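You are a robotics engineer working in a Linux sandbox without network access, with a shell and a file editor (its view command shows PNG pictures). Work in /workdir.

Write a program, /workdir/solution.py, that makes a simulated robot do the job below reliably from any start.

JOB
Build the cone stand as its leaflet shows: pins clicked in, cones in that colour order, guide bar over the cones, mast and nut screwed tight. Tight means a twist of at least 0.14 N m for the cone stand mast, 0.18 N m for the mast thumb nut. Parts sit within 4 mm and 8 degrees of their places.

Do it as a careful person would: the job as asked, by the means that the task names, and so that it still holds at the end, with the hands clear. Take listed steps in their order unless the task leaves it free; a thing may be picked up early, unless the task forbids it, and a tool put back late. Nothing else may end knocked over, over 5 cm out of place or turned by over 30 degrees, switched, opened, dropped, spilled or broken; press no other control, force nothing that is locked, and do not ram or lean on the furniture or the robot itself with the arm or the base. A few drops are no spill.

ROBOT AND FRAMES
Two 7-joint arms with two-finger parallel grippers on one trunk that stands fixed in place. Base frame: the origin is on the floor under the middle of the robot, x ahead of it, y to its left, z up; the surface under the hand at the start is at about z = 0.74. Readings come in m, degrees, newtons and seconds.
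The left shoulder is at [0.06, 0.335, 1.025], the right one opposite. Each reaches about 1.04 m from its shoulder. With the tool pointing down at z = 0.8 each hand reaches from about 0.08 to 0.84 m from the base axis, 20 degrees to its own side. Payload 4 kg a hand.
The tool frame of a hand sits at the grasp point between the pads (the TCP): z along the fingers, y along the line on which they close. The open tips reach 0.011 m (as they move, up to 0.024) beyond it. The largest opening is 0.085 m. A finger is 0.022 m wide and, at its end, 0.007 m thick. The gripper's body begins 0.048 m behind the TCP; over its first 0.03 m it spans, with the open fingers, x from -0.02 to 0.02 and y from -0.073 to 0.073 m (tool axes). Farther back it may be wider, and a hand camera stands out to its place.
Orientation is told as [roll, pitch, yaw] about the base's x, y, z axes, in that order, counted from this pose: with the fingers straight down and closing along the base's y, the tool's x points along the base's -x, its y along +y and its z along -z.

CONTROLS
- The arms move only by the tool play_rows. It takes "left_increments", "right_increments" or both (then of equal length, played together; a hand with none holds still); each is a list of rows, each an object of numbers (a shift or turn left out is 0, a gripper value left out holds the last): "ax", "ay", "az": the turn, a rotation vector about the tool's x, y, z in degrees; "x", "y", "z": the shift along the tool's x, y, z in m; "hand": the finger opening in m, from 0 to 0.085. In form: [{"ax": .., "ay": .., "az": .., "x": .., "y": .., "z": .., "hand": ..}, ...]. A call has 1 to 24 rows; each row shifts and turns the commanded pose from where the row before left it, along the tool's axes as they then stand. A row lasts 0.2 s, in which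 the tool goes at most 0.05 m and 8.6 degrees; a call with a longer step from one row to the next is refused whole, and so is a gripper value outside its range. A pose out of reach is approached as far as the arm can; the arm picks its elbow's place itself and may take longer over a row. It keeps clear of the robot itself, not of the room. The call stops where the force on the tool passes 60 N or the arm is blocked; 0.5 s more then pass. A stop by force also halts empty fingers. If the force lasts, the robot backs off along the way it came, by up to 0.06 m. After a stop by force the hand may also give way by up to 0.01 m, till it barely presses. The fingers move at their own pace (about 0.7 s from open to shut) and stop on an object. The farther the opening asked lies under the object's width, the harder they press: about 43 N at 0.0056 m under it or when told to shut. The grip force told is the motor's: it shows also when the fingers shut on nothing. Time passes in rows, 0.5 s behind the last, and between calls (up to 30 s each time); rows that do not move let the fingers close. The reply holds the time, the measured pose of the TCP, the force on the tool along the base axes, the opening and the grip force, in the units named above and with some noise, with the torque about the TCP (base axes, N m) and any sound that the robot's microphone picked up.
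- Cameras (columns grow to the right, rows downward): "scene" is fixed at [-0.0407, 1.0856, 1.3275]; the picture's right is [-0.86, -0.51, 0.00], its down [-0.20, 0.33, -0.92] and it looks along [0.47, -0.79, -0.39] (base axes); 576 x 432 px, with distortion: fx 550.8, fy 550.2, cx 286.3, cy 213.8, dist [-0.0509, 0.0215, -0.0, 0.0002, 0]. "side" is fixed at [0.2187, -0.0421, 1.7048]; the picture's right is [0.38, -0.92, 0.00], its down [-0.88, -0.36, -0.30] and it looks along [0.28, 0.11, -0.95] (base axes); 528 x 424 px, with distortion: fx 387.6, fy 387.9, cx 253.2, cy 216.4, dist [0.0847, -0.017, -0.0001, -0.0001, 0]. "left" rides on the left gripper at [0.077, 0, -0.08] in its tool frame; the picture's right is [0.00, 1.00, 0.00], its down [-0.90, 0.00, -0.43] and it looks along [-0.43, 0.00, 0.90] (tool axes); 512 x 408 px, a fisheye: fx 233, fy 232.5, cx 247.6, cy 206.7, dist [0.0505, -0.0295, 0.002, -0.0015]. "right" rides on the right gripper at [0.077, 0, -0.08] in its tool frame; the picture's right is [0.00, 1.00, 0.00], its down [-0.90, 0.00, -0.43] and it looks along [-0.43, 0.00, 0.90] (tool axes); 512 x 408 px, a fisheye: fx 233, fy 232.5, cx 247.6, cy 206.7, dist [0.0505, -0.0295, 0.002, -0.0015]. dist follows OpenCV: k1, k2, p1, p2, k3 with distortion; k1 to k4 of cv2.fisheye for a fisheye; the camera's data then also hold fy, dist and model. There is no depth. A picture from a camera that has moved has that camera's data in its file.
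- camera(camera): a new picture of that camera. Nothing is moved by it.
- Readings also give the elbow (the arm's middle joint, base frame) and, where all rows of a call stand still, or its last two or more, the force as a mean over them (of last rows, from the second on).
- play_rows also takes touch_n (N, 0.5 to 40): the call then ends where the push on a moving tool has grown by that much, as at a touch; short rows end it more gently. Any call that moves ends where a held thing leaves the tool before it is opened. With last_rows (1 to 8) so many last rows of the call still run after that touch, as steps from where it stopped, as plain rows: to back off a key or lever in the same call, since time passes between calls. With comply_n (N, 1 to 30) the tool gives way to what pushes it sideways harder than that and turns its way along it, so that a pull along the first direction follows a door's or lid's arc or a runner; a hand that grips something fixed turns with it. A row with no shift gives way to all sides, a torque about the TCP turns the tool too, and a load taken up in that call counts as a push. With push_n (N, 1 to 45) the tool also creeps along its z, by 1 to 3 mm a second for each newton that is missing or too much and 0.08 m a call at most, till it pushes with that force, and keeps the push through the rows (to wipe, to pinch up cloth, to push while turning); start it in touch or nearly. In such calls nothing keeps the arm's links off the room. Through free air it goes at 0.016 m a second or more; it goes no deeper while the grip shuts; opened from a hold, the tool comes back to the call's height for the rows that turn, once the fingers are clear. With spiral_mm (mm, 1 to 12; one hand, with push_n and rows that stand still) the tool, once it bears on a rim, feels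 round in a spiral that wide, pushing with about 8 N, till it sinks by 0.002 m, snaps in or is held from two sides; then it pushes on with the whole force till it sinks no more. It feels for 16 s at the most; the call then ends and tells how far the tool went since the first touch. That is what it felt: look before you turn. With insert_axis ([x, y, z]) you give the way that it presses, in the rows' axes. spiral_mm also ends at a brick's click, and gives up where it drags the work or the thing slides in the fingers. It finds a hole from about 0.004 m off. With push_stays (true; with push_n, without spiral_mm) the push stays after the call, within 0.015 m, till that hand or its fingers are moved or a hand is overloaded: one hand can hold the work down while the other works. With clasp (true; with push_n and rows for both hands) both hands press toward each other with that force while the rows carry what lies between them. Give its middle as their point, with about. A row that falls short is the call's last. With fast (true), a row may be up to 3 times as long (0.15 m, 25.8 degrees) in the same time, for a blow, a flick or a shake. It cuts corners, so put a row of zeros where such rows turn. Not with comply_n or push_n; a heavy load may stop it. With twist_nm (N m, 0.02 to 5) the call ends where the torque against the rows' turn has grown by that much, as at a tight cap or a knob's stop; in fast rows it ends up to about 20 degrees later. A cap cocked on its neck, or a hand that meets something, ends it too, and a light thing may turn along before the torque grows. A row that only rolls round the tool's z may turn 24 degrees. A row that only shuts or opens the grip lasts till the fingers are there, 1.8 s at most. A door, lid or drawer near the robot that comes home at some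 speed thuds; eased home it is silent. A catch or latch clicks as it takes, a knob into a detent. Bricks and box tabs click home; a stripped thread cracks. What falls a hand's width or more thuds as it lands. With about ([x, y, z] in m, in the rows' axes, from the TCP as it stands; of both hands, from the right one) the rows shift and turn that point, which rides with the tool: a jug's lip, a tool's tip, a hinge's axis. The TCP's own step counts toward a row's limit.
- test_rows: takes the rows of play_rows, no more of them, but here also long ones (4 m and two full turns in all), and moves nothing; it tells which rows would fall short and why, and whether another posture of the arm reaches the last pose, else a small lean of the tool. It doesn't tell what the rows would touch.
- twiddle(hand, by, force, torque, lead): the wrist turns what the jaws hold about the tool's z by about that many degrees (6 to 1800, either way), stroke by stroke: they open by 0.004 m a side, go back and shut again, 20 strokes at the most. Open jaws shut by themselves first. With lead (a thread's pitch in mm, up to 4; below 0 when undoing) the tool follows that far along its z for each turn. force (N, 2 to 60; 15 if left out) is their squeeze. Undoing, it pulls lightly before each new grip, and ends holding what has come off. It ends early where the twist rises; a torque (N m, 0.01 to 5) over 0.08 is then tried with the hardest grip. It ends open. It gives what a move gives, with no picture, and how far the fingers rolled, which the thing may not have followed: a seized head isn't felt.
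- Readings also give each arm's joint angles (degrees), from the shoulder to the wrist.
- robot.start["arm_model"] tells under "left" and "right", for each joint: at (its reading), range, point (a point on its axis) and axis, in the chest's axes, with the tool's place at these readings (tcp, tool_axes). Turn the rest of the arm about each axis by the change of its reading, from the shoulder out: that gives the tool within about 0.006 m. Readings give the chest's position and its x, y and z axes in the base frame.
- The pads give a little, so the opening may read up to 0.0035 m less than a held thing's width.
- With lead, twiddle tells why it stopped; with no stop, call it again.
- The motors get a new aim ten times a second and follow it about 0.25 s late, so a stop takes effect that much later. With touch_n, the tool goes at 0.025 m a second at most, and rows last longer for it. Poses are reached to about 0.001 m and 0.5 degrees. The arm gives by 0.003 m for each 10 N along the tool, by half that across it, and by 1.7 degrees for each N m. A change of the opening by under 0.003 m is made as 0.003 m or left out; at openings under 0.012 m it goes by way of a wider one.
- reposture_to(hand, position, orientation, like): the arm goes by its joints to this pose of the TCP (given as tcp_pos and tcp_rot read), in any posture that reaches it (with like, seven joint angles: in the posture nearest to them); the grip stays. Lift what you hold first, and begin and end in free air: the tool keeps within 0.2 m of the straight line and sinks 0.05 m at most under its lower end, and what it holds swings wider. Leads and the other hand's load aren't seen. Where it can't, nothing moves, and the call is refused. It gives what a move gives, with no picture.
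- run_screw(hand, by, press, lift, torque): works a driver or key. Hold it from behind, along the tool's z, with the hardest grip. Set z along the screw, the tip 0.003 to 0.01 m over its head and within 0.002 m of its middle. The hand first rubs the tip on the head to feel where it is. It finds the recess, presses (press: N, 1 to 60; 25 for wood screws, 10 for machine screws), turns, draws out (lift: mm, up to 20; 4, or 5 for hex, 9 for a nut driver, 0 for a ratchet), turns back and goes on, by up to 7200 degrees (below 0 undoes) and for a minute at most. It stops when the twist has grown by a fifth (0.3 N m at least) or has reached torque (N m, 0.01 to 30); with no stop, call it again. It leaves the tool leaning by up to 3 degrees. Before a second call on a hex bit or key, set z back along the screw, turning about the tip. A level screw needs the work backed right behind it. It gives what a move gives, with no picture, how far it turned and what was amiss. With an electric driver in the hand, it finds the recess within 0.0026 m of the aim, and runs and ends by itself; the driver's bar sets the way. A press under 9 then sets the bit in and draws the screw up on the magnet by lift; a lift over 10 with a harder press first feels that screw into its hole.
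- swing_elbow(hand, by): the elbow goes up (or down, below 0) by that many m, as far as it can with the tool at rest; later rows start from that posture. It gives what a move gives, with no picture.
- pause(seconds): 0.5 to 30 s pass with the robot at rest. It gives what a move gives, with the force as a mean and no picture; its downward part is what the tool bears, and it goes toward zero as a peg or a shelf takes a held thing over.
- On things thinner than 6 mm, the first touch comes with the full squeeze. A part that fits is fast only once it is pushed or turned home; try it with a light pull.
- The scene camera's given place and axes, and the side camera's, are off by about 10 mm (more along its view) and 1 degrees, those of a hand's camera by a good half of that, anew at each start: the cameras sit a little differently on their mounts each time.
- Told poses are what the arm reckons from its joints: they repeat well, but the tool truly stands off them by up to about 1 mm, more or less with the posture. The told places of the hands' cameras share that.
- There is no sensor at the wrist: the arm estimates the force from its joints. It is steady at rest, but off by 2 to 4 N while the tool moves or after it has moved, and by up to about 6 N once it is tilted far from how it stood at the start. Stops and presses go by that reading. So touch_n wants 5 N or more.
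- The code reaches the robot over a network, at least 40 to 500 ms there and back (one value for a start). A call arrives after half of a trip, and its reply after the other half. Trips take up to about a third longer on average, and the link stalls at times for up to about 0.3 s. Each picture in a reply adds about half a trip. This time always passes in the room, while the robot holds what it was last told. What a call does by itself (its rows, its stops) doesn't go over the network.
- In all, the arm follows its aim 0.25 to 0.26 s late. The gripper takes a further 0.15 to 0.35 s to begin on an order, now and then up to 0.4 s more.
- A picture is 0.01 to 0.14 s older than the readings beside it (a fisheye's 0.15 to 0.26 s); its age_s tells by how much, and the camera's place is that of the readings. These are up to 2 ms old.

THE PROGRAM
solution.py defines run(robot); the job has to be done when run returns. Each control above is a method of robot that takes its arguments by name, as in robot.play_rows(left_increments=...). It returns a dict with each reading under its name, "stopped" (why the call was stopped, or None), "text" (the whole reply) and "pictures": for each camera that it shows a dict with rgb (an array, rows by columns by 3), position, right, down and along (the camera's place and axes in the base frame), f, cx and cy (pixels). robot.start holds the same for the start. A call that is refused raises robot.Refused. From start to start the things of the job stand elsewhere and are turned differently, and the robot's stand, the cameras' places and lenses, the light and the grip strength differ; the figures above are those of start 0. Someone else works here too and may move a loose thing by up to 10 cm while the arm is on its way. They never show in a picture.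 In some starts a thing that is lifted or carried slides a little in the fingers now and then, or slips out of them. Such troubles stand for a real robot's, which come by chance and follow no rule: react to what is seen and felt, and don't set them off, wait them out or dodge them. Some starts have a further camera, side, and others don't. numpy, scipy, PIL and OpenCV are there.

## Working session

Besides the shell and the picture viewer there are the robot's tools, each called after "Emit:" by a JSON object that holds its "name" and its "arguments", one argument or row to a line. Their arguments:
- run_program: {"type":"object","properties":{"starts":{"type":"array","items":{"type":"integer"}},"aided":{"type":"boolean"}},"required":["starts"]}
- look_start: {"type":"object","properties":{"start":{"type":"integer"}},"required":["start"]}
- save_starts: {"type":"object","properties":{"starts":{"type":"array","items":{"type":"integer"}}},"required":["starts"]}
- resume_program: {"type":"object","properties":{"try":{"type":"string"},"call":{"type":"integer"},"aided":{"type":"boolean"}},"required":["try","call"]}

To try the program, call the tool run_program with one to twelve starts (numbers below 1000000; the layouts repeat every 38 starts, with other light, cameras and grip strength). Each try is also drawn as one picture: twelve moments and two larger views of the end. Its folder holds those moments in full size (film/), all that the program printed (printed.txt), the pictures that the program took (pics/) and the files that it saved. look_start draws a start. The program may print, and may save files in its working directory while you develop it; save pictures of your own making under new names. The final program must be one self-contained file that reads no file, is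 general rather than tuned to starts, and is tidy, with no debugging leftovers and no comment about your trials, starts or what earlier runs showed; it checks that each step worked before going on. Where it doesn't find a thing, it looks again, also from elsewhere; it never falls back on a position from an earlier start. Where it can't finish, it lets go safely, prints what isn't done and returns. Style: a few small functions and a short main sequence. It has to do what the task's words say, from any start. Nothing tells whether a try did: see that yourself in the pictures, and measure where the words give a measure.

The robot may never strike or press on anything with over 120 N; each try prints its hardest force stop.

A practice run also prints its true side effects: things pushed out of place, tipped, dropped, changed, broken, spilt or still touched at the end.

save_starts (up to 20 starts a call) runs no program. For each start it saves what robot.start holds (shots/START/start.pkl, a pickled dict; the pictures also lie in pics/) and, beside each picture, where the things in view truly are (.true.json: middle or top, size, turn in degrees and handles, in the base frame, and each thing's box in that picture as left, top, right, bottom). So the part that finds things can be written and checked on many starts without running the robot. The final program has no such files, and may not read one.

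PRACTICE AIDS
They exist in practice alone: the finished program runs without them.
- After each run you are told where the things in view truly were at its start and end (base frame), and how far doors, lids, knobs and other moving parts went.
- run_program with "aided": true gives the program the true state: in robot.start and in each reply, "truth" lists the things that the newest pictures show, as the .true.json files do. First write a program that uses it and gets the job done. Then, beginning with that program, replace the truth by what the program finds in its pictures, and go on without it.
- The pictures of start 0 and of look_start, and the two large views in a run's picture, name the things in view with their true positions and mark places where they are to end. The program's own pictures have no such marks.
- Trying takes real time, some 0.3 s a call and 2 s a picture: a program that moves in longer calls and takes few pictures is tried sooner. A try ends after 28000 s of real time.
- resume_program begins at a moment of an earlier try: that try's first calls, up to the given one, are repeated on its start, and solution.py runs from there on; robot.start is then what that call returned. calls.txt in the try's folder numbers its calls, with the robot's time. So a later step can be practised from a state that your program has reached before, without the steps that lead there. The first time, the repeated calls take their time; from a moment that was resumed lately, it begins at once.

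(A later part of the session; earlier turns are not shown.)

```bash
cd /workdir && cat src/45_scene* src/50_plan*
```

```text
# ---------------------------------------------------------------- keeping track

class Scene:
    """What is known of the things on the table."""

    def __init__(self, robot, hands):
        self.robot, self.mounts = robot, [hand.mount for hand in hands]
        self.things = [Thing(kind) for kind in ("base", "block", *SCENERY, *COLOURS, *["holder"] * 3, "bar", "nut")]
        self.base, self.block, self.leaflet = self.things[:3]
        self.things += [Thing(kind, seat=(self.block, seat)) for kind, seats in BLOCK_SEATS.items() for seat in seats]
        self.table, self.cone_order = 0, COLOURS

    def look(self, hand, label=None):
        hand.play([{}])
        reply = self.robot.camera(camera=hand.name)
        record(self, hand, reply, label)  # dev
        return View(hand, reply["pictures"][hand.name])

    def known(self, but=None):
        return [thing for thing in self.things if thing is not but and not thing.root().lost]

    def loose(self):
        return [thing for thing in self.known() if thing.kind not in SCENERY and not thing.seat and not thing.held]

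    def fitted(self, kind):
        return next(thing for thing in self.things if thing.kind == kind and thing.root() is self.base)

    def next_part(self, kind):
        """The part of this kind to fit next: one that has fallen, else the nearest."""
        return min((thing for thing in self.known() if thing.kind == kind and thing.root() is not self.base),
                   key=lambda thing: np.linalg.norm(thing.pose[:2] - self.base.pose[:2] * [0.6, 1]) - thing.fallen)

    def seat(self, thing, seat):
        thing.seat, thing.fallen = (self.base, seat), False
        self.settle()

    def settle(self):
        for thing in self.things:
            if thing.seat:
                thing.pose = thing.seat[0].place(*thing.seat[1])

    def candidate(self, kind, views, z=0, lean=0, fallen=False):
        """The likeliest thing of this kind that isn't known yet, and what share of its outline is seen."""
        known, table, tried = self.known(), self.table, []
        for _ in range(4):
            thing = Thing(kind, (0, 0, TABLE + z, 0, lean))
            thing.fallen = fallen
            score = search(thing, views, known + [entry[2] for entry in tried], table)
            table = table * (np.linalg.norm(GRID - thing.pose[:2], axis=-1) > 0.012)
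            if fallen:
                prop_up(thing, views)
            _, (share,) = adjust([thing], views, known, (10, 6, 4, 3, 2), self.mounts if not known else ())
            tried.append((score, share, thing))
            note("   candidate", kind, fallen, round(score, 2), round(share, 2), thing.pose, error(thing))  # dev
            if share > 0.5 and score > 0.12:
                break
        score, share, thing = max(tried, key=lambda entry: entry[0] * entry[1])
        return share * (share > 0.35 and score > 0.08), thing

    def read_leaflet(self, views):
        """Finds the leaflet by its two dark pictures, and reads the order of the cones from it."""
        share, found = self.candidate("print", views, lean=LEAFLET_LEAN)
        spots = found.world(np.array(DRAWN_CONES))
        like = {colour: glance(views, spots, lambda colours: likeness(colours, colour)) for colour in COLOURS}
        note("   order", like)  # dev
        self.cone_order = max(permutations(COLOURS),
                              key=lambda order: sum(like[colour][i] for i, colour in enumerate(order)))
        found.pose[4] = 0
        return share, found

    def right_way_round(self, thing, views):
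        """Tells the ends of the base by its holes and those of the block by the mast's dark foot."""
        marks = [(*hole, 0.016) for hole in (MAST_HOLE, *PIN_HOLES)] if thing is self.base else [(0.07, 0, 0.04)]
        light = [glance(views, thing.world(np.multiply(marks, [way, way, 1])), lambda colours: colours[..., 2]).mean()
                 for way in (1, -1)]
        note("   ends", thing.kind, light)  # dev
        thing.pose[3] += 180 * (light[1] < light[0])

    def whereabouts(self, thing, views):
        """The best find for a part that was seen before: it may have been moved, or have fallen anywhere."""
        finds = [(0, None)]
        if thing.kind not in BLOCK_SEATS:
            share, found = self.candidate(thing.kind, views)
            found.fallen = share < 0.55
            finds.append((1.15 * share, found))
        if finds[-1][0] < 0.8:
            finds += [self.candidate(thing.kind, views, *attitude, fallen=True) for attitude in ATTITUDES[thing.kind]]
        return max(finds, key=lambda find: find[0])

    def locate(self, thing, views):
        if thing is self.leaflet:
            share, found = self.read_leaflet(views)
        elif thing.home is not None and thing.kind in ATTITUDES:
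            share, found = self.whereabouts(thing, views)
        else:
            share, found = self.candidate(thing.kind, views)
        if not share:
            return
        before, thing.pose, thing.fallen, thing.lost = thing.pose, found.pose, found.fallen, False
        if thing in (self.base, self.block) and thing.home is None:
            self.right_way_round(thing, views)
        elif thing in (self.base, self.block):
            thing.pose[3] = before[3] + (thing.pose[3] - before[3] + 90) % 180 - 90
        self.settle()
        for found in self.known():
            found.home = found.pose.copy() if found.home is None else found.home

    def missed(self, things, views):
        """Measures the things anew, and tells which of them are not where they should be seen."""
        counts, shares = adjust(things, views, self.known(), (3, 2)) if things else ([], [])
        note("   stock", [(t.kind, int(c), round(float(s), 2)) for t, c, s in zip(things, counts, shares) if s < 0.5])  # dev
        self.settle()
        return [thing for thing, count, share in zip(things, counts, shares) if count > 30 and share < 0.27]

    def take_stock(self, views):
        """Finds whatever is not where it was, and tells what couldn't be found."""
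        self.table = np.maximum(self.table, table_top(views))
        for thing in self.missed(self.loose(), views):
            thing.lost = True
        for thing in self.missed([thing for thing in self.known() if thing.seat and thing.root() is self.block], views):
            thing.seat, thing.lost = None, True
        for thing in self.things:
            if thing.lost and not thing.seat:
                self.locate(thing, views)
        return [thing for thing in self.things if thing.lost and not thing.seat and thing.kind != "frame"]

    def calibrate(self, views):
        adjust(self.loose(), views, self.known(), (4, 3, 2, 2), self.mounts)
        self.settle()

    def measure_fallen(self, thing, close, far):
        """Fits a fallen thing either way round, and keeps the way that suits the pictures and how it was laid."""
        views = close if len(close) > 3 else close + far
        ways, shares = [thing.pose, thing.flipped()][:1 + thing.lying()], []
        for thing.pose in ways:
            _, (share,) = adjust([thing], views, self.known(), (6, 4, 3, 2, 2))
            shares.append(share + 0.15 * thing.laid @ axes(*thing.pose[3:])[:, 2])
        thing.pose = ways[np.argmax(shares)]
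        note("   fallen", thing.kind, np.array(shares), thing.pose, error(thing))  # dev

    def confirm(self, view, target):
        """Measures the target anew, trusting one picture little for small shifts, and tells what isn't where it was."""
        near = [thing for thing in self.loose() if np.linalg.norm(thing.pose[:3] - view.picture["position"]) < 0.42]
        before = [thing.pose.copy() for thing in near]
        counts, shares = adjust(near, [view], self.known(), (5, 3, 2)) if near else ([], [])
        for thing, pose, count, share in zip(near, before, counts, shares):
            thing.lost = count > 30 and share < 0.15
            if thing is target or (share < 0.35 and count > 20): note("   see", thing.kind, thing is target, count, round(share, 2), (thing.pose - pose) * [1e3, 1e3, 1e3, 1, 1], error(thing))  # dev
            shift, seen = thing.pose - pose, thing is target and not thing.fallen and count >= 15 and share >= 0.3
            thing.pose = pose + seen * shift * np.clip(np.linalg.norm(shift[:2]) / 0.006, 0.3, 1)
        self.settle()
        return [thing for thing in near if thing.lost]


# ---------------------------------------------------------------- planning

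TRAVEL = 0.87  # height of the fingertips over all loose parts


def clearance(poses, balls, things):
    """Least distance from the balls, carried along to each pose, to the things."""
    centres = poses[..., None, :3] + balls[:, :3] @ np.swapaxes(tool_axes(poses), -1, -2)
    least = np.full(poses.shape[:-1], 0.06)
    for thing in things:
        span = 0.11 + 2 * abs(thing.slabs[:, :4]).max() + thing.height * thing.lying()
        low = centres[..., 2] - balls[:, 3] < thing.top() + 0.06
        near = low & (abs(centres[..., :2] - thing.pose[:2]).max(-1) < span)
        distances = np.ones(near.shape)
        distances[near] = thing.distance(centres[near])
        least = np.minimum(least, (distances - balls[:, 3]).min(-1))
    return least


def laden_balls(pose, opening, thing):
    """Balls that fill a hand at this pose and cover the thing that it carries, if any."""
    load = thing.world(thing.skin()) if thing else np.zeros((0, 3))
    return np.r_[hand_balls(opening), np.c_[(load - pose[:3]) @ tool_axes(pose), np.full(len(load), 0.002)]]


def crowding(clear):
    return (np.maximum(0.04 - clear, 0) / 0.12) ** 2


def waypoints(hand, ends):
    """Poses within the arm's reach by way of which it might go from one end to the other."""
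    random = np.random.default_rng(0)
    poses = [end + UP * rise for end in ends for rise in (0.02, 0.04, 0.08, 0.13, 0.2, 0.26)]
    poses += [end + np.r_[random.uniform([-0.2, -0.15, 0], [0.06, 0.15, 0.25]) * spread, 0, 0]
              for end in ends for spread in [0.4, 1, 1] * 20]
    poses += [np.r_[hand.shoulder[:2] * [1, 0.6] + [ahead, 0], 1.1, end[3], end[4] * share]
              for end in ends for ahead in (0.36, 0.5) for share in (0, 1)]
    return np.array(poses)[hand.strain(np.array(poses)) < 1]


def route(hand, start, goal, balls, things):
    """Poses that lead to the goal, short and well clear of the things; None if there is no way."""
    nodes, things = np.r_[[start, goal], waypoints(hand, (start, goal))], [*things, TABLE_TOP]
    room = clearance(nodes, balls, things)
    least, usable = min(0.008, room[:2].min() - 0.002), (room > 0.01) | (np.arange(len(nodes)) < 2)
    nodes, room = nodes[usable], room[usable]
    lengths = np.linalg.norm((nodes[:, None] - nodes) * [1, 1, 1, 0.002, 0.003], axis=-1)
    guesses = lengths + 0.05 + 3 * (crowding(room[:, None]) + crowding(room))
    costs = np.full(lengths.shape, np.nan)
    for tries in range(300):
        total, before = dijkstra(np.where(np.isnan(costs), guesses * (1 + tries / 40), costs), indices=0,
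                                 return_predecessors=True)
        if total[1] > 1000:
            break
        path = [1]
        while path[0] != 0:
            path.insert(0, before[path[0]])
        legs = [(a, b) for a, b in zip(path, path[1:]) if np.isnan(costs[a, b])]
        if not legs:
            return nodes[path[1:]]
        for a, b in legs:
            poses = np.linspace(nodes[a], nodes[b], int(lengths[a, b] / 0.012) + 3)[1:-1]
            clear = clearance(poses, balls, things)
            blocked = clear.min() < least or hand.strain(poses).max() > max(hand.strain(nodes[a]), 1) + 0.01
            costs[a, b] = 1000 * blocked + lengths[a, b] + 0.05 + crowding(clear).sum()
            if blocked:
                like = np.exp(-(lengths[a][:, None] ** 2 + lengths[b] ** 2) / 0.1 ** 2)
                guesses += 0.15 * like
    return None


def pad_corner(lean):
    """How far the lowest corner of a leaning pad lies under the middle of its end."""
    return 0.011 * (abs(np.cos(np.radians(lean))) + abs(np.sin(np.radians(lean))))


def hold_at(thing, width, low, lean):
    """A hold with the pads' lowest edge so high on the part. They reach no lower than a lying part's underside."""
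    shallow = max(pad_corner(lean) - width / 2 + 0.0015, 0) * thing.lying()
    return Hold(np.array([-np.sign(lean) * shallow, 0, low + pad_corner(lean)]), lean, width, None,
                width + (0.011 if thing.fallen else 0.018))


def bar_hold(on_stem, lean, turn):
    """A hold on the guide bar's hub or stem."""
    ahead, width = (0.033 * np.cos(np.radians(turn)), 0.012) if on_stem else (0, 0.021)
    return Hold(np.array([ahead, 0, 0.001 + pad_corner(lean)]), lean, width, turn, width + 0.018)


def hand_pose(pose, hold, heading):
    """Where a hand with this hold and heading is while the part has the given pose."""
    tilt = pose[4] * np.cos(np.radians(pose[3] - heading))
    x, y, z = pose[:3] + axes(heading, tilt) @ hold.offset
    return np.array([x, y, max(z, TABLE + 0.001 + pad_corner(hold.lean + tilt)), heading, hold.lean + tilt])


def over(thing, pose):
    """How far a hand at this pose has to rise to be clear of the thing between its fingers."""
    return thing.top() + pad_corner(pose[4]) + 0.01 - pose[2]


def lift(thing):
    """How far a thing is raised before it is carried. One that stands in the block may slide down in the fingers."""
    return 0.07 if thing.seat else 0.04


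def rate_headings(hand, thing, hold, rise, things):
    """Headings at which the hand can hold the thing and rise from there, each with a cost."""
    if hold.turn is not None:
        headings = (thing.pose[3] + hold.turn) % 360 + np.array([-360, 0])
    elif thing.lying():
        headings = thing.pose[3] % 180 + np.array([-360, -180, 0, 180])
    else:
        headings = np.arange(-240, 241, 10.0)
    poses = np.array([hand_pose(thing.pose, hold, heading) for heading in headings])
    rise = max(rise, over(thing, poses[0]))
    columns = poses[:, None] + spaced(0, rise, 0.02)[:, None] * UP
    strain = hand.strain(columns).max(1)
    usable = (strain < 1) & (-52 < poses[:, 4]) & (poses[:, 4] < 70)
    columns, balls = columns[usable], hand_balls(hold.opening)
    clear = np.min([clearance(columns, balls, things), clearance(columns, balls[PAD_BALLS:], [thing]) + 0.01,
                    clearance(columns, balls[PAD_BALLS:], [TABLE_TOP]) * 2], axis=(0, 2))
    costs = (np.maximum(0.025 - clear, 0) / 0.008) ** 2 + 1.5 * strain[usable] ** 8
    return headings[usable], np.where(clear > (0 if thing.fallen else 0.004), costs, np.inf)


def holds(thing):
    """The ways to hold a thing as it stands or lies, each with a cost."""
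    if thing.kind == "bar":
        return [(cost + 3 * on_stem, bar_hold(on_stem, lean, turn))
                for lean, cost in LEANS.items() for on_stem in range(1 + thing.fallen) for turn in (0, 180)]
    leans = STEEP_LEANS if thing.lying() else {-40: 0, 55: 4} if thing.kind == "mast" else LEANS
    return [(cost + 1.5 * rank, hold_at(thing, width, low, lean)) for lean, cost in leans.items()
            for rank, (width, low) in enumerate((LYING_GRIPS if thing.lying() else GRIPS)[thing.kind])]


def grasps(hands, thing, others, tried=()):
    """Yields each (least cost, hand, hold, headings, their costs) with which the thing can be taken, best first."""
    options = [(cost + 3 * tried.count((hand, hold.lean)), hand, hold) for cost, hold in holds(thing) for hand in hands]
    for least, hand, hold in sorted(options, key=lambda option: option[0]):
        headings, costs = rate_headings(hand, thing, hold, lift(thing), others)
        if (costs < np.inf).any():
            yield least, hand, hold, headings, least + costs


def plan_transfer(thing, takes, goal, rise, others):
    """The best (cost, hand, hold, heading) of the grasps to take the thing to the goal; cost inf if there is none."""
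    plans = []
    for least, hand, hold, headings, costs in takes:
        if sum(plan[0] < least for plan in plans) > 2:
            break
        puts, put_costs = rate_headings(hand, Thing(thing.kind, goal), hold, rise, others)
        costs = costs[:, None] + put_costs + abs(headings[:, None] - puts) / 200
        if (costs < np.inf).any():
            i, j = np.unravel_index(costs.argmin(), costs.shape)
            plans.append((costs.min(), hand, hold, headings[i], hand_pose(goal, hold, puts[j]) + rise * UP))
    for cost, hand, hold, heading, end in sorted(plans, key=lambda plan: plan[0])[:6]:
        start = hand_pose(thing.pose, hold, heading)
        if route(hand, start + UP * lift(thing), end, laden_balls(start, hold.width, thing), others) is not None:
            return cost, hand, hold, heading
    return np.inf, None, None, None


def free_spots(thing, attitude, others):
    """Poses with this (z, heading, lean) at empty places among the kit's parts, the roomiest and handiest first."""
    hull = cv2.convexHull(np.float32([other.home[:2] for other in [thing, *others] if other.kind not in SCENERY]))
    skin = Thing(thing.kind, (0, 0, *attitude)).world(thing.skin())
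    corners = skin[np.r_[skin.argmin(0)[:2], skin.argmax(0)[:2]], :2]
    spots = np.array([(x, y, 0, 0, 0) for x in np.arange(0.3, 0.9, 0.02) for y in np.arange(-0.5, 0.5, 0.02)
                      if all(cv2.pointPolygonTest(hull, (x + dx, y + dy), True) > -0.04 for dx, dy in corners)])
    room = clearance(spots, np.c_[skin * [1, -1, -1], np.zeros(len(skin))], others)
    chosen = []
    for i in np.argsort(np.linalg.norm(spots[:, :2] - (0.55, 0), axis=1) - 4 * room):
        if room[i] > 0.02 and all(np.linalg.norm(spots[i, :2] - spot[:2]) > 0.055 for spot in chosen):
            chosen.append(spots[i] + (0, 0, *attitude))
    return chosen


def plan_relay(hands, thing, takes, goal, rise, others):
    """A good (cost, spot, plan to there) to take a thing to the goal by way of a spot on the table.

    A fallen thing may be stood up there, or only be turned so that it can be stood up next.
    """
    best, stands = (np.inf, None, None), thing.kind not in BLOCK_SEATS
    if not takes:
        return best
    spots = free_spots(thing, (TABLE, goal[3], 0), others)[:14] if stands else []
    if thing.lying():
        z, lean = LYING[thing.kind]
        turned = [free_spots(thing, (TABLE + z, heading, lean), others)[:5] for heading in range(0, 360, 45)]
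        spots += [row[rank] for rank in range(5) for row in turned if rank < len(row)]
    for number, spot in enumerate(spots):
        there = Thing(thing.kind, spot)
        first = plan_transfer(thing, takes, spot, 0.06, others)
        if first[0] < best[0]:
            stand_next = stands and there.lying()
            ahead = (np.r_[spot[:2], TABLE, 0, 0], 0.06) if stand_next else (goal, rise)
            onward = plan_transfer(there, grasps(hands, there, others), *ahead, others)[0] + 15 * stand_next
            best = min(best, (first[0] + onward, spot, first[1:]), key=lambda relay: relay[0])
        if best[0] < min(take[4].min() for take in takes) + 2 + number:
            break
    return best


def push_stroke(hands, thing, way, length, others):
    """The best (hand, start, end) for shut fingers that push a thing so far along this way; None if there is none."""
    points, balls, across = thing.world(core(thing.slabs)), hand_balls(0), np.cross(UP[:3], way)
    middle, strokes = points.mean(0), []
    behind = ((middle - points) @ way)[abs((middle - points) @ across) < 0.02].max() + 0.022
    down, along = spaced(0.06, 0, 0.015)[:, None] * UP, spaced(0, length + 0.02, 0.01)[:, None] * np.r_[way, 0, 0]
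    for hand, lean, aside in product(hands, (0, 20, 35, 50), (0, 0.007, -0.007)):
        x, y, z = middle - way * behind + across * aside
        z = max(z - 0.01, points[:, 2].min() - 0.001, TABLE + 0.002) + pad_corner(lean)
        starts = np.array([(x, y, z, heading, lean) for heading in hand.bearing(middle) + np.arange(-150, 151, 15)])
        paths = starts[:, None] + np.r_[down, along, along[-1] + down]
        paths = paths[hand.strain(paths).max(1) < 1]
        rooms = np.c_[clearance(paths, balls, others), clearance(paths[:, :len(down)], balls, [thing]),
                      clearance(paths, balls[PAD_BALLS:], [TABLE_TOP])].min(1)
        strokes += [(min(room, 0.006) - abs(aside) / 3 - lean / 3e4, hand, path[len(down)], path[-1])
                    for room, path in zip(rooms, paths) if room > 0.001]
    return max(strokes, key=lambda stroke: stroke[0])[1:] if strokes else None


def plan_push(hands, thing, others):
    """A stroke that pushes a fallen thing, which no hand can take where it is, to a place where one can."""
    points = thing.world(core(thing.slabs))
    for length, turn in product((0.025, 0.05, 0.08, 0.12), (0, 180, 90, -90, 30, -30, 150, -150, 60, -60, 120, -120)):
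        way = axes(thing.pose[3] + turn)[:, 0]
        swept = points + spaced(0.005, length, 0.005)[:, None, None] * way
        moved = Thing(thing.kind, thing.pose + np.r_[way * length, 0, 0])
        if all(other.distance(swept).min() > 0 for other in others) and next(grasps(hands, moved, others), None):
            stroke = push_stroke(hands, thing, way, length, others)
            if stroke:
                return stroke
    return None
```

```bash
cd /workdir && ls runs | tail -15; ls runs/055_start163 | head; cat runs/055_start163/printed.txt | head -40; cat runs/055_start161/printed.txt | head -30
```

```text
054_start155
054_start156
054_start157
055_start158
055_start159
055_start160
055_start161
055_start162
055_start163
055_start164
055_start165
055_start166
055_start167
055_start168
055_start169
calls.txt
film
film.png
pics
printed.txt
solution.py
Trying again because the holder slipped out of the fingers.
Trying again because the holder slipped out of the fingers.
Trying again because no hand can bring the holder.
Trying again because no hand can bring the holder.
Trying again because no hand can bring the holder.
Trying again because no hand can bring the holder.
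Stopped because no hand can bring the holder. Not done: holder 2, holder 3, the orange cone, the teal cone, the pink cone, the guide bar, running the nut down, turning the bar over the cones, screwing the nut tight, the last look
Trying again because the teal slipped out of the fingers.
Trying again because the teal is nowhere to be seen.
Trying again because the teal is nowhere to be seen.
Trying again because the teal is nowhere to be seen.
Trying again because the teal is nowhere to be seen.
Trying again because the teal is nowhere to be seen.
Stopped because the teal is nowhere to be seen. Not done: the teal cone, the pink cone, the guide bar, running the nut down, turning the bar over the cones, screwing the nut tight, the last look
```

View /workdir/runs/055_start163/film.png

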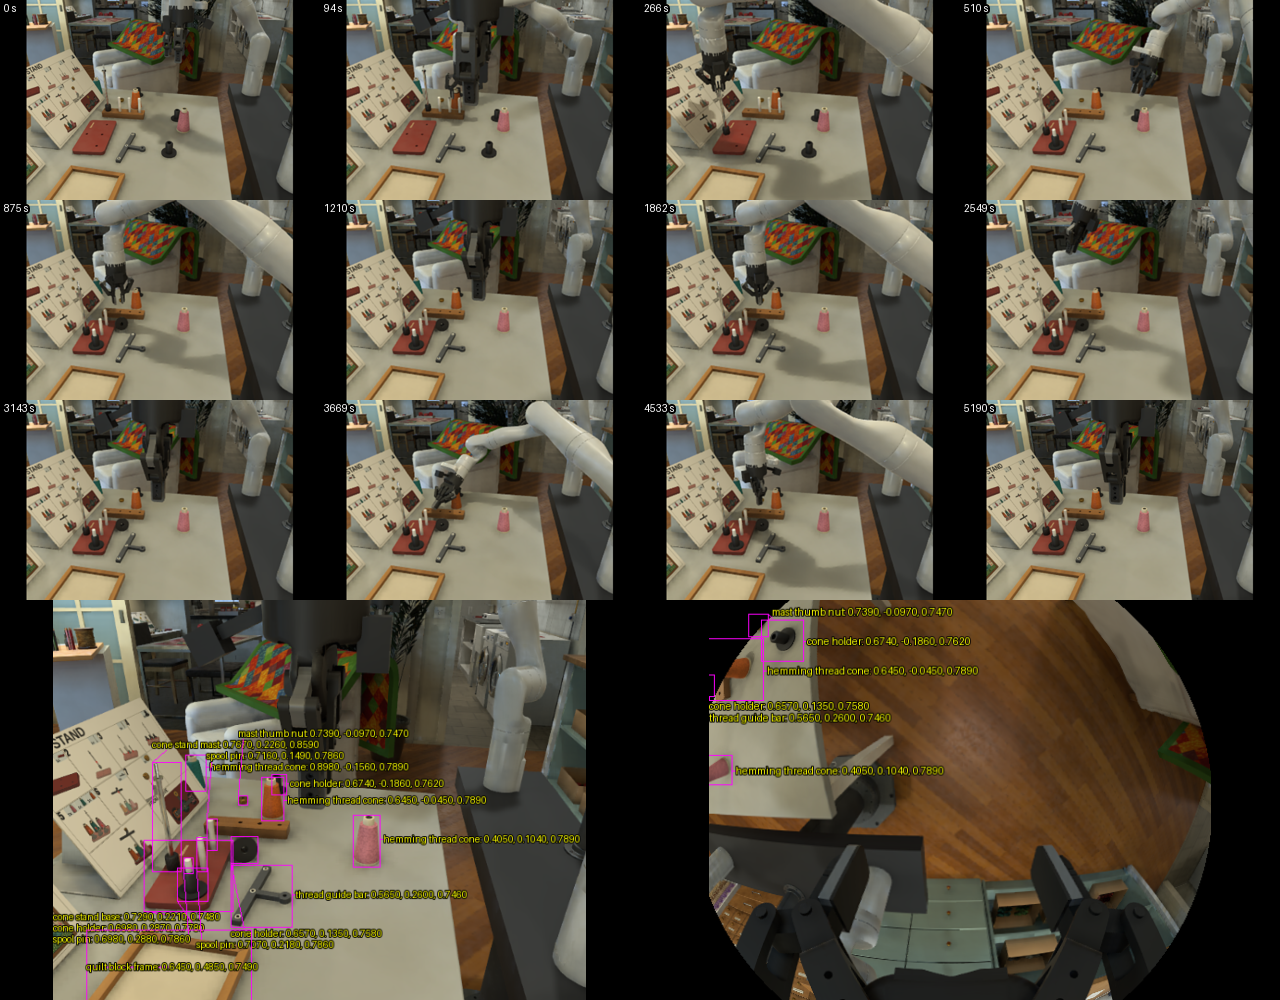

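View /workdir/runs/055_start161/film.png

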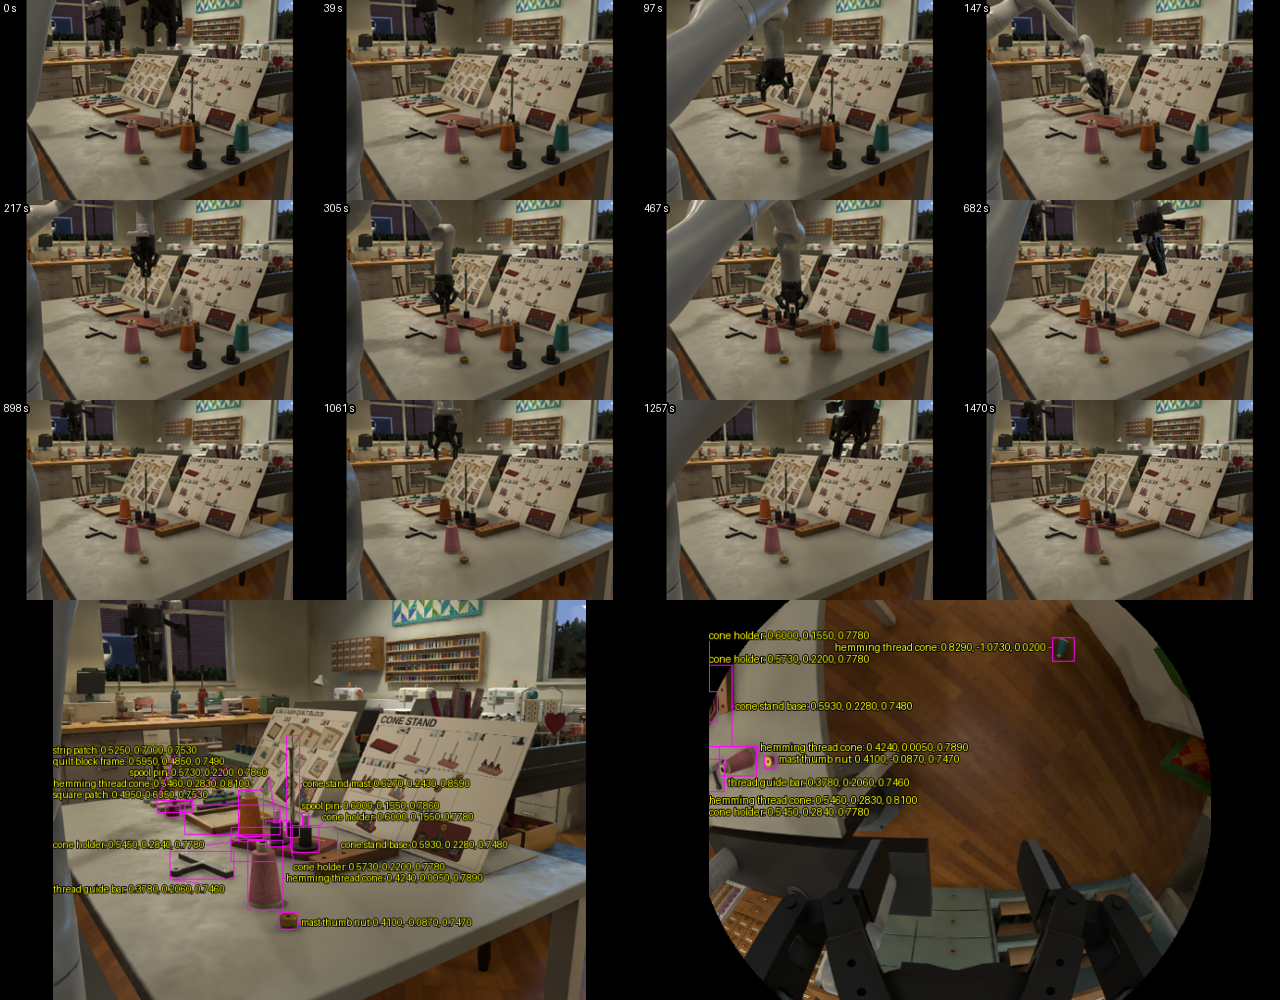

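```bash
cd /workdir && cat src/40_eyes*; cat src/90_dev.py; cat dev/cams.py dev/mont.py dev/first.py dev/mkres.py
```

```text
# ---------------------------------------------------------------- seeing

# The colour of each kind against the table, in logarithms: red over green, green over blue, least and most brightness.
TINTS = {"base": (0.6, 0.05, -1.1, -0.2), "print": (0.6, 0.05, -2, -0.7), "block": (0.31, 0.38, -1.0, -0.2),
         "orange": (0.62, 0.7, -1.3, 0), "teal": (-0.76, 0, -1.3, 0), "pink": (0.44, -0.14, -0.6, 0.2),
         "nut": (0.25, 0.7, -1.4, 0.4), "pin": (0.02, 0.01, 0.22, 9), "bar": (0, -0.05, -9, -0.8),
         "holder": (0, -0.04, -9, -1.2), "mast": (0, -0.04, -9, -1.2), "frame": (0.4, 0.5, -1.0, 0)}
CELL = 0.004
GRID = np.mgrid[0.15:1.1:CELL, -0.6:0.6:CELL].transpose(1, 2, 0)
REACH = 0.95
HIDDEN = 9.0
MOUNT_FREEDOM = (0.012, 0.012, 0.012, 0.005, 0.005, 0.015)  # how far a camera may sit off, in radians and metres
RISES = np.arange(0, 0.033, CELL)  # how much higher than on the bare table a fallen thing may lie


def tinted(thing):
    """The slabs of a thing that have its colour."""
    return thing.slabs[:1 if thing.kind in COLOURS else 2 if thing.kind == "mast" else None]


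def sample(image, pixels, outside=0.0, how=cv2.INTER_LINEAR):
    pixels = pixels.astype(np.float32).reshape(len(pixels), -1, 2)
    return cv2.remap(image, pixels, None, how, borderValue=outside)


def mounted(seen, mount):
    """Points in a camera's told axes, put right by the turn and shift by which it truly sits off."""
    return seen + np.cross(mount[..., :3], seen) + mount[..., 3:]


class View:
    """A picture from a hand's camera: its colours, measured against the table around them, and how streaky it is."""

    def __init__(self, hand, picture):
        self.picture, self.name, self.mount = picture, hand.name, hand.mount
        self.axes = np.array([picture["right"], picture["down"], picture["along"]]).T
        balls = hand_balls(hand.opening)
        balls = balls[(balls[:, 0] < 0.03) & (balls[:, 2] > -0.105)]
        self.fingers = hand.pose[:3] + balls[:, :3] @ hand.axes.T, balls[:, 3]
        smooth = cv2.GaussianBlur(picture["rgb"].astype(np.float32), (0, 0), 0.6)
        red, green, blue = np.log(smooth + 6).transpose(2, 0, 1)
        light = (red + green + blue) / 3
        colours, self.plain = self.balanced(np.dstack([red - green, green - blue, light]))
        self.colours = np.dstack([colours, cv2.GaussianBlur(abs(cv2.Laplacian(light, -1, ksize=3)), (0, 0), 1)])

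    def blind(self):
        """The pixels that show the fingers or nothing."""
        picture, centres = self.picture, self.seen(self.fingers[0])
        blind = np.ones(picture["rgb"].shape[:2], np.uint8)
        cv2.circle(blind, (int(picture["cx"]), int(picture["cy"])), int(1.06 * picture["f"]), 0, -1)
        for pixel, size in zip(self.pixels(centres), self.fingers[1] / np.linalg.norm(centres, axis=1)):
            cv2.circle(blind, pixel.astype(int), int(1.3 * picture["f"] * size + 2), 1, -1)
        return blind

    def balanced(self, colours):
        """The colours less that of the table nearby, and the pixels that look like bare table."""
        grid = np.mgrid[0.25:0.9:0.01, -0.4:0.4:0.01, TABLE:1].transpose(1, 2, 3, 0).reshape(-1, 3)
        pixels, blind = self.pixels(self.seen(grid)), self.blind()
        table = sample(colours, pixels)[sample(blind, pixels, 1) == 0]
        colours = colours - np.median(table[table[:, 2] >= np.median(table[:, 2])], axis=0)
        usual, grey = np.zeros_like(colours), np.hypot(colours[..., 0], colours[..., 1]) < 0.1
        for darker in (0.8, 0.2):
            plain = grey & ((usual - colours)[..., 2] < darker) & (blind == 0)
            sums = cv2.GaussianBlur(np.dstack([colours * plain[..., None], plain]).astype(np.float32), (0, 0), 14)
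            usual = sums[..., :3] / (sums[..., 3:] + 0.02)
        return colours - usual, plain

    def seen(self, points):
        return mounted((points - self.picture["position"]) @ self.axes, self.mount)

    def pixels(self, seen):
        picture, aside = self.picture, np.linalg.norm(seen[..., :2], axis=-1, keepdims=True) + 1e-9
        angle = np.minimum(np.arctan2(aside, seen[..., 2:]), 1.5)
        bent = angle * np.polyval([*picture["dist"][3::-1], 1], angle ** 2)
        return seen[..., :2] / aside * bent * (picture["f"], picture["fy"]) + (picture["cx"], picture["cy"])

    def cover(self, things):
        """For each pixel, how high the known thing is that it shows, and that thing's number, from 1."""
        cover = np.zeros((*self.colours.shape[:2], 2), np.float32)
        lines = []
        for number, thing in enumerate(things, 1):
            for slab in thing.slabs:
                points = thing.world(rings(slab, 0.02, 0.01 if thing.kind == "leaflet" else 0.003, 16))
                lines += zip(points[..., 2].mean(1), [number] * len(points), self.pixels(self.seen(points)))
        for height, number, line in sorted(lines, key=lambda line: line[0]):
            cv2.fillPoly(cover, [np.round(8 * line).astype(np.int32)], (height, number), shift=3)
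        cover[self.blind() > 0] = HIDDEN, 0
        return cover


def likeness(colours, kind):
    """How much colours look like this kind of thing: 1 for its own, 0 for that of the table."""
    red, blue, least, most = TINTS[kind]

    def off(colours):
        shade = colours[..., 2] - np.clip(colours[..., 2], least, most)
        return np.sqrt((colours[..., 0] - red) ** 2 + (colours[..., 1] - blue) ** 2 + (0.6 * shade) ** 2)

    chrome = np.clip(1.3 * colours[..., 3] - 0.15, 0, 0.5) if kind == "mast" else 0
    return np.maximum(1 - off(colours) / off(np.zeros(3)), chrome).astype(np.float32)


def overhead(layers, height):
    """A map of a measure at this height; it is high only where all pictures that see the place agree."""
    count, total, squares = 0.5, 0, 1e-6
    for view, measure, cover in layers:
        pixels = view.pixels(view.seen(np.dstack([GRID, np.full(GRID.shape[:2], height)])))
        visible = sample(cover, pixels, HIDDEN, cv2.INTER_NEAREST) < height - 0.003
        values = visible * sample(measure, pixels)
        count, total, squares = count + visible, total + values, squares + values ** 2
    return (total / count * (total ** 2 / squares / count) ** 1.5).astype(np.float32)


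def table_top(views):
    """The cells of the grid that lie on the table and within reach."""
    plain = overhead([(view, view.plain.astype(np.float32), view.blind()) for view in views], TABLE) > 0.3
    _, patches = cv2.connectedComponents(cv2.erode(plain.astype(np.uint8), np.ones((5, 5))))
    largest = patches == np.bincount(patches[patches > 0], minlength=2).argmax()
    corners = cv2.boxPoints(cv2.minAreaRect(cv2.findNonZero(largest.astype(np.uint8))))
    return cv2.fillConvexPoly(np.zeros(plain.shape), corners.round().astype(np.int32), 1) * (GRID[..., 0] < REACH)


def search(model, views, things, table):
    """Moves the model across the table to where it best explains the pictures, and tells how well it does."""
    layers = []
    for view in views:
        cover = view.cover(things)
        alike = [thing.kind in SCENERY or TINTS[thing.kind] == TINTS[model.kind] for thing in things]
        alike = np.array([False, *alike])[cover[..., 1].astype(int)]
        like = likeness(view.colours, model.kind)
        like = 2 * like ** 3 if model.kind == "mast" else like
        layers.append((view, like, cover[..., 0] + np.float32(HIDDEN) * alike))
    shape = Thing(model.kind, model.pose * [0, 0, 1, 0, 1])
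    shape.slabs = tinted(shape)
    heights = shape.world(np.c_[shape.slabs[:, :2], shape.slabs[:, 4:6].mean(1)])[:2, 2]
    rises = RISES if model.fallen else [0]
    maps = [np.max([overhead(layers, height + rise) for rise in rises], axis=0) for height in heights]
    half = int(np.hypot(*shape.world(shape.skin()).T[:2]).max() / CELL) + 4
    cells = np.mgrid[-half:half + 1, -half:half + 1, :1].transpose(1, 2, 3, 0)[:, :, 0] * CELL
    best = -1
    for heading in range(0, 360, 3) if shape.pose[4] or shape.slabs[:, 2:4].any() else [0]:
        shape.pose[3] = heading
        distances = np.array([shape.distance(cells + height * UP[:3]) for height in heights])
        inside, around = distances < CELL / 2, (distances > 0.005) & (distances < 0.014)
        kernels = inside / inside.sum() - 1.2 * around / around.sum()
        score = table * sum(cv2.filter2D(level, -1, kernel) for level, kernel in zip(maps, kernels))
        if score.max() > best:
            best = score.max()
            model.pose[:4] = np.r_[GRID[np.unravel_index(score.argmax(), score.shape)], shape.pose[2:4]]
    return best


def glance(views, points, measure):
    """The mean of a measure of the colours that the pictures show at each of the points."""
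    total, count = 0, 1e-6
    for view in views:
        pixels = view.pixels(view.seen(points))
        visible = sample(view.blind(), pixels, 1) == 0
        total, count = total + visible * measure(sample(view.colours, pixels)), count + visible
    return (total / count).reshape(points.shape[:-1])


def prop_up(model, views):
    """Raises and tilts the model of a fallen thing to where the pictures show most of its colour."""
    skin = core(tinted(model))
    middle = model.world(skin.mean(0))
    tilts = range(-30, 31, 3) if model.lying() or model.kind == "bar" else [0]
    poses = np.array([model.pose + (0, 0, 0, 0, tilt) for tilt in tilts])
    poses[:, :3] = middle - axes(poses[:, 3], poses[:, 4]) @ skin.mean(0)
    poses = np.concatenate([poses + UP * rise for rise in RISES])
    points = poses[:, None, :3] + skin @ np.swapaxes(axes(poses[:, 3], poses[:, 4]), 1, 2)
    like = glance(views, points, lambda colours: likeness(colours, model.kind)).mean(1)
    model.pose = poses[(like - (points[..., 2].min(1) < TABLE - 0.003)).argmax()]


def skew(bar, views):
    """How far the pictures show the guide bar turned on its mast."""
    turns = np.arange(-180, 180)
    points = bar.pose[:3] + core(bar.slabs) @ np.swapaxes(axes(bar.pose[3] + turns), 1, 2)
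    return turns[glance(views, points, lambda colours: likeness(colours, "bar")).mean(1).argmax()]


def mast_in_hand(view, hand):
    """How far the held mast has slid down and tilted in the fingers, by the outline of its dark foot."""
    z0, z1, radius = *hand.held.slabs[0, 4:6], 0.0128
    sides = np.array([(0, side * radius, z) for side in (-1, 1) for z in spaced(z0 + 0.002, z1 - 0.002, 0.003)])
    ends = np.array(list(product(*[(-0.7 * radius, 0.7 * radius)] * 2, (z0, z1))))
    past = np.sign(ends[:, 2:] - (z0 + z1) / 2) * UP[:3] * 0.0015
    local = np.r_[sides * (1, 0.9, 1), sides * (1, 0.4, 1), ends - past, sides * (1, 1.1, 1), ends + past]
    slides, tilts = np.mgrid[-0.012:0.13:0.001, -80:81:2].reshape(2, -1)
    turned = axes(hand.pose[3], hand.pose[4] - hand.hold.lean + tilts)
    points = hand.pose[:3] + (local - hand.hold.offset - slides[:, None, None] * UP[:3]) @ np.swapaxes(turned, 1, 2)
    dark = np.where(view.blind(), np.float32(0.5), likeness(view.colours * (1, 1, 1, 0), "mast"))
    inside, beside, beyond = np.split(sample(dark, view.pixels(view.seen(points))), [-len(sides) - 8, -8], axis=1)
    scores = inside.mean(1) - 0.6 * beside.mean(1) - 0.4 * beyond.reshape(-1, 2, 4).min(1).mean(1)
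    best = (scores - 0.002 * abs(tilts)).argmax()
    return slides[best], tilts[best]


def silhouette(thing, eye):
    """Points of a thing's outline as seen from the eye, each with its tangent and outward way, in its own frame."""
    eye, up, pieces = thing.local(eye), UP[:3], []
    for slab in tinted(thing):
        z0, z1, r0, r1 = slab[4:]
        inner, ways = rim(slab, 0.005, 40)
        low, high = inner + r0 * ways + z0 * up, inner + r1 * ways + z1 * up
        facing = ((eye - low) * (ways + up * (r0 - r1) / (z1 - z0))).sum(1) > 0
        for points, shown, out in ((low, eye[2] < z0, -up), (high, eye[2] > z1, up)):
            pieces.append(np.stack([points, np.cross(up, ways), ways + out], 1)[facing != shown])
        for i in [] if slab[2:4].any() else np.flatnonzero(facing != np.roll(facing, 1)):
            pieces.append(np.stack(np.broadcast_arrays(spaced(low[i], high[i], 0.003), high[i] - low[i], ways[i]), 1))
    return np.concatenate(pieces)


def edges(view, cover, thing, number, reach):
    """Looks for the thing's outline within so many pixels of where it should be.

    Gives the visible points of the outline, and for each the normal of the plane through the camera
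    in which the edge was found, and how sure that edge is.
    """
    outline = silhouette(thing, view.picture["position"])
    points, focal = thing.world(outline[:, 0]), view.picture["f"]
    rays = view.seen(points)
    tangents, outwards = (view.seen(points + outline[:, i] @ axes(*thing.pose[3:]).T) - rays for i in (1, 2))
    rays /= np.linalg.norm(rays, axis=1, keepdims=True)
    normals = np.cross(tangents, rays)
    normals *= (np.sign((normals * outwards).sum(1)) / (np.linalg.norm(normals, axis=1) + 1e-12))[:, None]
    steps = np.arange(-reach - 2, reach + 2.1, 0.5)
    pixels = view.pixels(rays[:, None] + steps[:, None] / focal * normals[:, None])
    height, shown = sample(cover, pixels[:, len(steps) // 2 + 5], (HIDDEN, 0), cv2.INTER_NEAREST)[:, 0].T
    visible = (shown != number) & (height < points[:, 2] + 0.003)
    colours = sample(view.colours, pixels)
    like = 2 * colours[..., 2] if thing.kind == "pin" else likeness(colours, thing.kind)
    strength = np.linalg.norm((colours[:, 5:-3] - colours[:, 3:-5]) * (1, 1, 0.5, 0), axis=-1)
    sure = np.maximum(like[:, :-8] - like[:, 8:], 0)
    peaks = (strength >= np.roll(strength, 1, 1)) & (strength >= np.roll(strength, -1, 1))
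    merit = (peaks * sure * np.sqrt(strength) * np.exp(-(steps[4:-4] / reach) ** 2 / 2))[:, 1:-1]
    row, best = np.arange(len(points)), merit.argmax(1)
    before, peak, after = (strength[row, best + i] for i in range(3))
    offsets = steps[best + 5] + np.clip(0.25 * (after - before) / (2 * peak - before - after + 1e-6), -0.25, 0.25)
    sure = np.minimum(sure[row, best + 1] / 0.4, 1) * (merit[row, best] > 0)
    return outline[visible, 0], (focal * normals - offsets[:, None] * rays)[visible], sure[visible]


def freedom(thing, views):
    """How far each part of a thing's pose may be off before it is seen. One picture can't tell a height."""
    return (0.004, 0.004, 0.003, 5, 3) if thing.fallen and len(views) > 1 else (0.003, 0.003, 1e-6, 2, 1e-4)


def adjust(subjects, views, things, reaches=(8, 5, 3, 2), mounts=()):
    """Fits the subjects' poses, and any camera mounts given, to their outlines in the pictures.

    Tells for each subject how many points of its outline were in sight, and what share of them was found.
    """
    things = subjects + [thing for thing in things if thing not in subjects]
    start = np.concatenate([thing.pose for thing in subjects] + list(mounts))
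    start[5 * len(subjects):] = 0
    spread = np.concatenate([freedom(thing, views) for thing in subjects] + [MOUNT_FREEDOM] * len(mounts))
    for reach in reaches:
        found = []
        for view in views:
            cover = view.cover(things)
            found += [(i, view, *edges(view, cover, thing, i + 1, reach)) for i, thing in enumerate(subjects)]
        counts = [len(entry[2]) for entry in found]
        owner = np.repeat([entry[0] for entry in found], counts)
        local, planes, sure = (np.concatenate([entry[i] for entry in found]) for i in (2, 3, 4))
        eyes, eye_axes, side = (np.repeat([get(entry[1]) for entry in found], counts, axis=0) for get in (
            lambda view: view.picture["position"], lambda view: view.axes, lambda view: view.name == "right"))

        def misses(pose_step=0, mount_step=0):
            poses = (np.array([thing.pose for thing in subjects]) + pose_step)[owner]
            points = poses[:, :3] + np.einsum("nij,nj->ni", axes(poses[:, 3], poses[:, 4]), local)
            seen = mounted(np.einsum("ni,nij->nj", points - eyes, eye_axes),
                           np.repeat([entry[1].mount for entry in found], counts, axis=0) + mount_step)
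            return (planes * seen).sum(1) / np.linalg.norm(seen, axis=1)

        slopes, miss = np.zeros((len(owner), len(start))), misses()
        for i, step in enumerate(1e-5 * np.eye(5)):
            slopes[np.arange(len(owner)), 5 * owner + i] = (misses(pose_step=step) - miss) / 1e-5
        for i, step in enumerate(1e-5 * np.eye(6) if mounts else []):
            slopes[np.arange(len(owner)), 5 * len(subjects) + 6 * side + i] = (misses(mount_step=step) - miss) / 1e-5
        now, change = np.concatenate([thing.pose for thing in subjects] + list(mounts)), np.zeros(len(start))
        for scale in reach * np.array([1, 0.5, 0.3, 0.25]):
            weighted = slopes.T * sure / (1 + ((miss + slopes @ change) / scale) ** 2)
            change = np.linalg.solve(weighted @ slopes + np.diag(spread ** -2.0),
                                     (start - now) / spread ** 2 - weighted @ miss)
        for values, step in zip([thing.pose for thing in subjects] + list(mounts),
                                np.split(change, np.cumsum([5] * len(subjects) + [6] * len(mounts)))):
            values += step
    counts = np.bincount(owner, minlength=len(subjects))
    agree = sure / (1 + (miss + slopes @ change) ** 4)
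    return counts, np.bincount(owner, agree, len(subjects)) / np.maximum(counts, 1)




# ---- development logging only
import pickle
np.set_printoptions(suppress=True,precision=3,linewidth=250)
NAMES={'cone stand base':'base','cone stand mast':'mast','spool pin':'pin','cone holder':'holder','hemming thread cone':'cone','thread guide bar':'bar','mast thumb nut':'nut','pin block':'block','cone stand leaflet':'leaflet'}
def true_pose(t):
    k=NAMES[t['name']]; p=np.array([*t['centre'][:2],t['foot_top_z'][0],t['yaw'],0],float)
    if k=='bar': p[:3]+=axes(p[3])@[0,0.0288,0]; p[3]-=90
    if k=='block': p[3]+=90
    if k=='leaflet': p[3]+=90; p[:3]+=axes(p[3])@[-0.0965,0,0]
    return k,p
class _D: n=0; t=0; log=None; truth=[]
def note(*a):
    _D.log=_D.log or open('log.txt','w'); print(f'[{_D.t:.0f}]',*a,file=_D.log,flush=True)
def _k(th): return 'cone' if th.kind in COLOURS else th.kind
def error(th):
    c=[t for t in _D.truth if NAMES[t['name']]==_k(th)] if th.kind!='print' else []
    if not c: return None
    if th.fallen:
        m=th.world(np.array([.0288*(th.kind=='bar'),0,th.height/2])); t=min(c,key=lambda t:np.linalg.norm(m-t['centre']))
        return 'L',((m-t['centre'])*1e3).round(1).tolist(),'tilt',t['tilt']
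    p=min((true_pose(t)[1] for t in c),key=lambda p:np.linalg.norm(p[:2]-th.pose[:2]))
    return ((th.pose[:2]-p[:2])*1e3).round(1).tolist()+[round(float((th.pose[3]-p[3]+180)%360-180),1)]*(th.kind in('base','bar','block','leaflet'))
def record(s,hand,r,label):
    _D.t=hand.reply['time']; pic=r['pictures'][hand.name]; truth=r.get('truth',[])
    pickle.dump(dict(pic=pic,hand=hand.name,tcp=hand.tcp,axes=hand.axes,pose=hand.pose,w=hand.opening,truth=truth,label=label,mounts=np.array(s.mounts),held=s.things.index(hand.held) if hand.held else None,hold=tuple(hand.hold or ()),lost=[t.root().lost for t in s.things],things=[(t.kind,t.pose.copy(),t.seat[0].kind if t.seat else None) for t in s.things]),open(f'v{_D.n:03d}.pkl','wb')); _D.n+=1
    _D.truth=[t for t in truth if t['name'] in NAMES]
    if hand.held:
        c=[t for t in _D.truth if NAMES[t['name']]==_k(hand.held)]
        if c:
            t=min(c,key=lambda t:np.linalg.norm(np.array(t['centre'])-hand.pose[:3])); m=hand.held.world(np.array([.0288*(hand.held.kind=='bar'),0,hand.held.height/2]))
            note(f'v{_D.n-1} {label} {hand.held.kind}: off',np.round((np.array(t['centre'])-m)@axes(hand.pose[3])*1000,1),'tilt',t['tilt'],'w',hand.opening)
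    elif label.startswith(('fitted','stroke','square')):
        note(f'v{_D.n-1}',label,' '.join(f"{NAMES[t['name']]}({t['centre'][0]},{t['centre'][1]},{t['foot_top_z'][0]} y{t['yaw']:.0f} t{t['tilt']})" for t in _D.truth if (np.hypot(*(t['centre'][:2]-hand.pose[:2]))<0.05 or 'base' in t['name'] or (t['tilt']>5 and 'leaf' not in t['name']))))
    elif label.startswith('confirm'): note(f'v{_D.n-1}',label)
from first import *
run=sys.argv[1]; a,b=int(sys.argv[2]),int(sys.argv[3])
calls=[l.split() for l in open(f'/workdir/runs/{run}/calls.txt') if 'camera' in l]
for c,f in zip(calls,picfiles(run)):
    v=picview(f); p=v['tcp']+PAD*v['axes'][:,2]
    if a<=int(c[0])<=b and p[2]<1.04: print(c[0],c[1],os.path.basename(f)[:-5],p.round(3),'lean %.0f'%np.degrees(np.arctan2(v['axes'][2,0],-v['axes'][2,2])))
import cv2,sys,numpy as np
ims=[cv2.resize(cv2.imread('/workdir/runs/'+sys.argv[1]+'/'+n+'.png'),(450,360),interpolation=cv2.INTER_AREA) for n in sys.argv[2:]]
while len(ims)%3: ims.append(0*ims[0])
cv2.imwrite('/workdir/tmp/m.png',np.vstack([np.hstack(ims[i:i+3]) for i in range(0,len(ims),3)]))
# caches the first survey of every start number: views' data and the scene found without the nut
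from vl import *
import json,os,re
from PIL import Image
def picview(f,w=0.085):
    j=json.load(open(f)); pic={k:(np.array(v) if isinstance(v,list) else v) for k,v in j.items()}
    pic['rgb']=np.array(Image.open(f[:-5]+'.png').convert('RGB'))
    a=np.arctan2(0.43,0.9); c,s=np.cos(a),np.sin(a)
    ax=np.stack([-c*pic['down']-s*pic['along'],pic['right'],-s*pic['down']+c*pic['along']],1)
    return dict(pic=pic,hand=f[:-5].split('_')[-1],axes=ax,tcp=pic['position']-ax@[0.077,0,-0.08],w=w,truth=[])
def picfiles(run):
    return [f for f in sorted(glob.glob(f'/workdir/runs/{run}/pics/*.json'),key=lambda f:int(os.path.basename(f).split('_')[0])) if not os.path.basename(f).startswith('000')]
def firstviews(run):
    if os.path.exists(f'/workdir/runs/{run}/v009.pkl'):
        vs=loadrun(run,('survey',))[:10]
        return vs if len(vs)==10 and not os.path.exists(f'/workdir/runs/{run}/resumed') else None
    fs=picfiles(run)
    return [picview(f) for f in fs[:10]] if len(fs)>=10 else None
def newscene():
    hs=[H(),H()]
    for h in hs: h.mount=np.zeros(6)
    return Scene(None,hs)
if __name__=='__main__':
    note=lambda *a:None
    import vl; vl.note=note
    os.makedirs('/workdir/tmp/first',exist_ok=True)
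    runs={}
    for d in sorted(glob.glob('/workdir/runs/0*_start*')):
        r=os.path.basename(d); n=int(r.split('start')[1])
        if r[:3] in ('020','029','034','035','036','038','040','042','045','046','047','048'): runs[n]=r
    for i,(n,r) in enumerate(sorted(runs.items())):
        if i%2!=int(sys.argv[1]) or os.path.exists(f'/workdir/tmp/first/{n}.pkl'): continue
        vs=firstviews(r)
        if not vs: print(n,r,'none'); continue
        S=newscene(); views=[mkview(v,S.mounts) for v in vs]
        t0=time.time(); miss=S.take_stock(views)
        T=truths(vs)
        pickle.dump(dict(run=r,mounts=np.array(S.mounts),table=S.table,things=[(t.kind,t.pose,t.lost) for t in S.things],truth=T),open(f'/workdir/tmp/first/{n}.pkl','wb'))
        print(n,r,[t.kind for t in miss],round(time.time()-t0,1),S.things[10].pose[:2],flush=True)
from vl import *
# mkres.py RUN n "step name" : harness that goes on from the state saved with view n
run,n,first=sys.argv[1],int(sys.argv[2]),sys.argv[3]
v=load(f'/workdir/runs/{run}/v{n:03d}.pkl'); v0=load(f'/workdir/runs/{run}/v018.pkl')
base=Thing('base',v['things'][0][1]); blk=Thing('block',v['things'][1][1])
rows=[(p.tolist(),s,((base if s=='base' else blk).local(p[:3]).tolist() if s else None),h[1].tolist(),bool(l)) for (k,p,s),h,l in zip(v['things'],v0['things'],v['lost'])]
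open('/workdir/dev/x_res.py','w').write(f'''

# ---- dev harness: go on from a saved state
_steps = steps
def steps(job):
    S = job.scene
    for m, v in zip(S.mounts, {v['mounts'].tolist()}): m[:] = v
    for t, (p, s, loc, home, lost) in zip(S.things, {rows}):
        t.pose, t.home, t.lost = np.array(p), np.array(home), lost and not s
        t.seat = s and ((S.base, (*loc, -90)) if s == "base" else (S.block, tuple(loc)))
        t.fallen = t.lying()
    on = False
    if any(t.lost for t in S.things) or {len(sys.argv)>4}: yield "looking", job.survey
    for s in _steps(job):
        on = on or s[0] == {first!r}
        if on: yield s
''')
```

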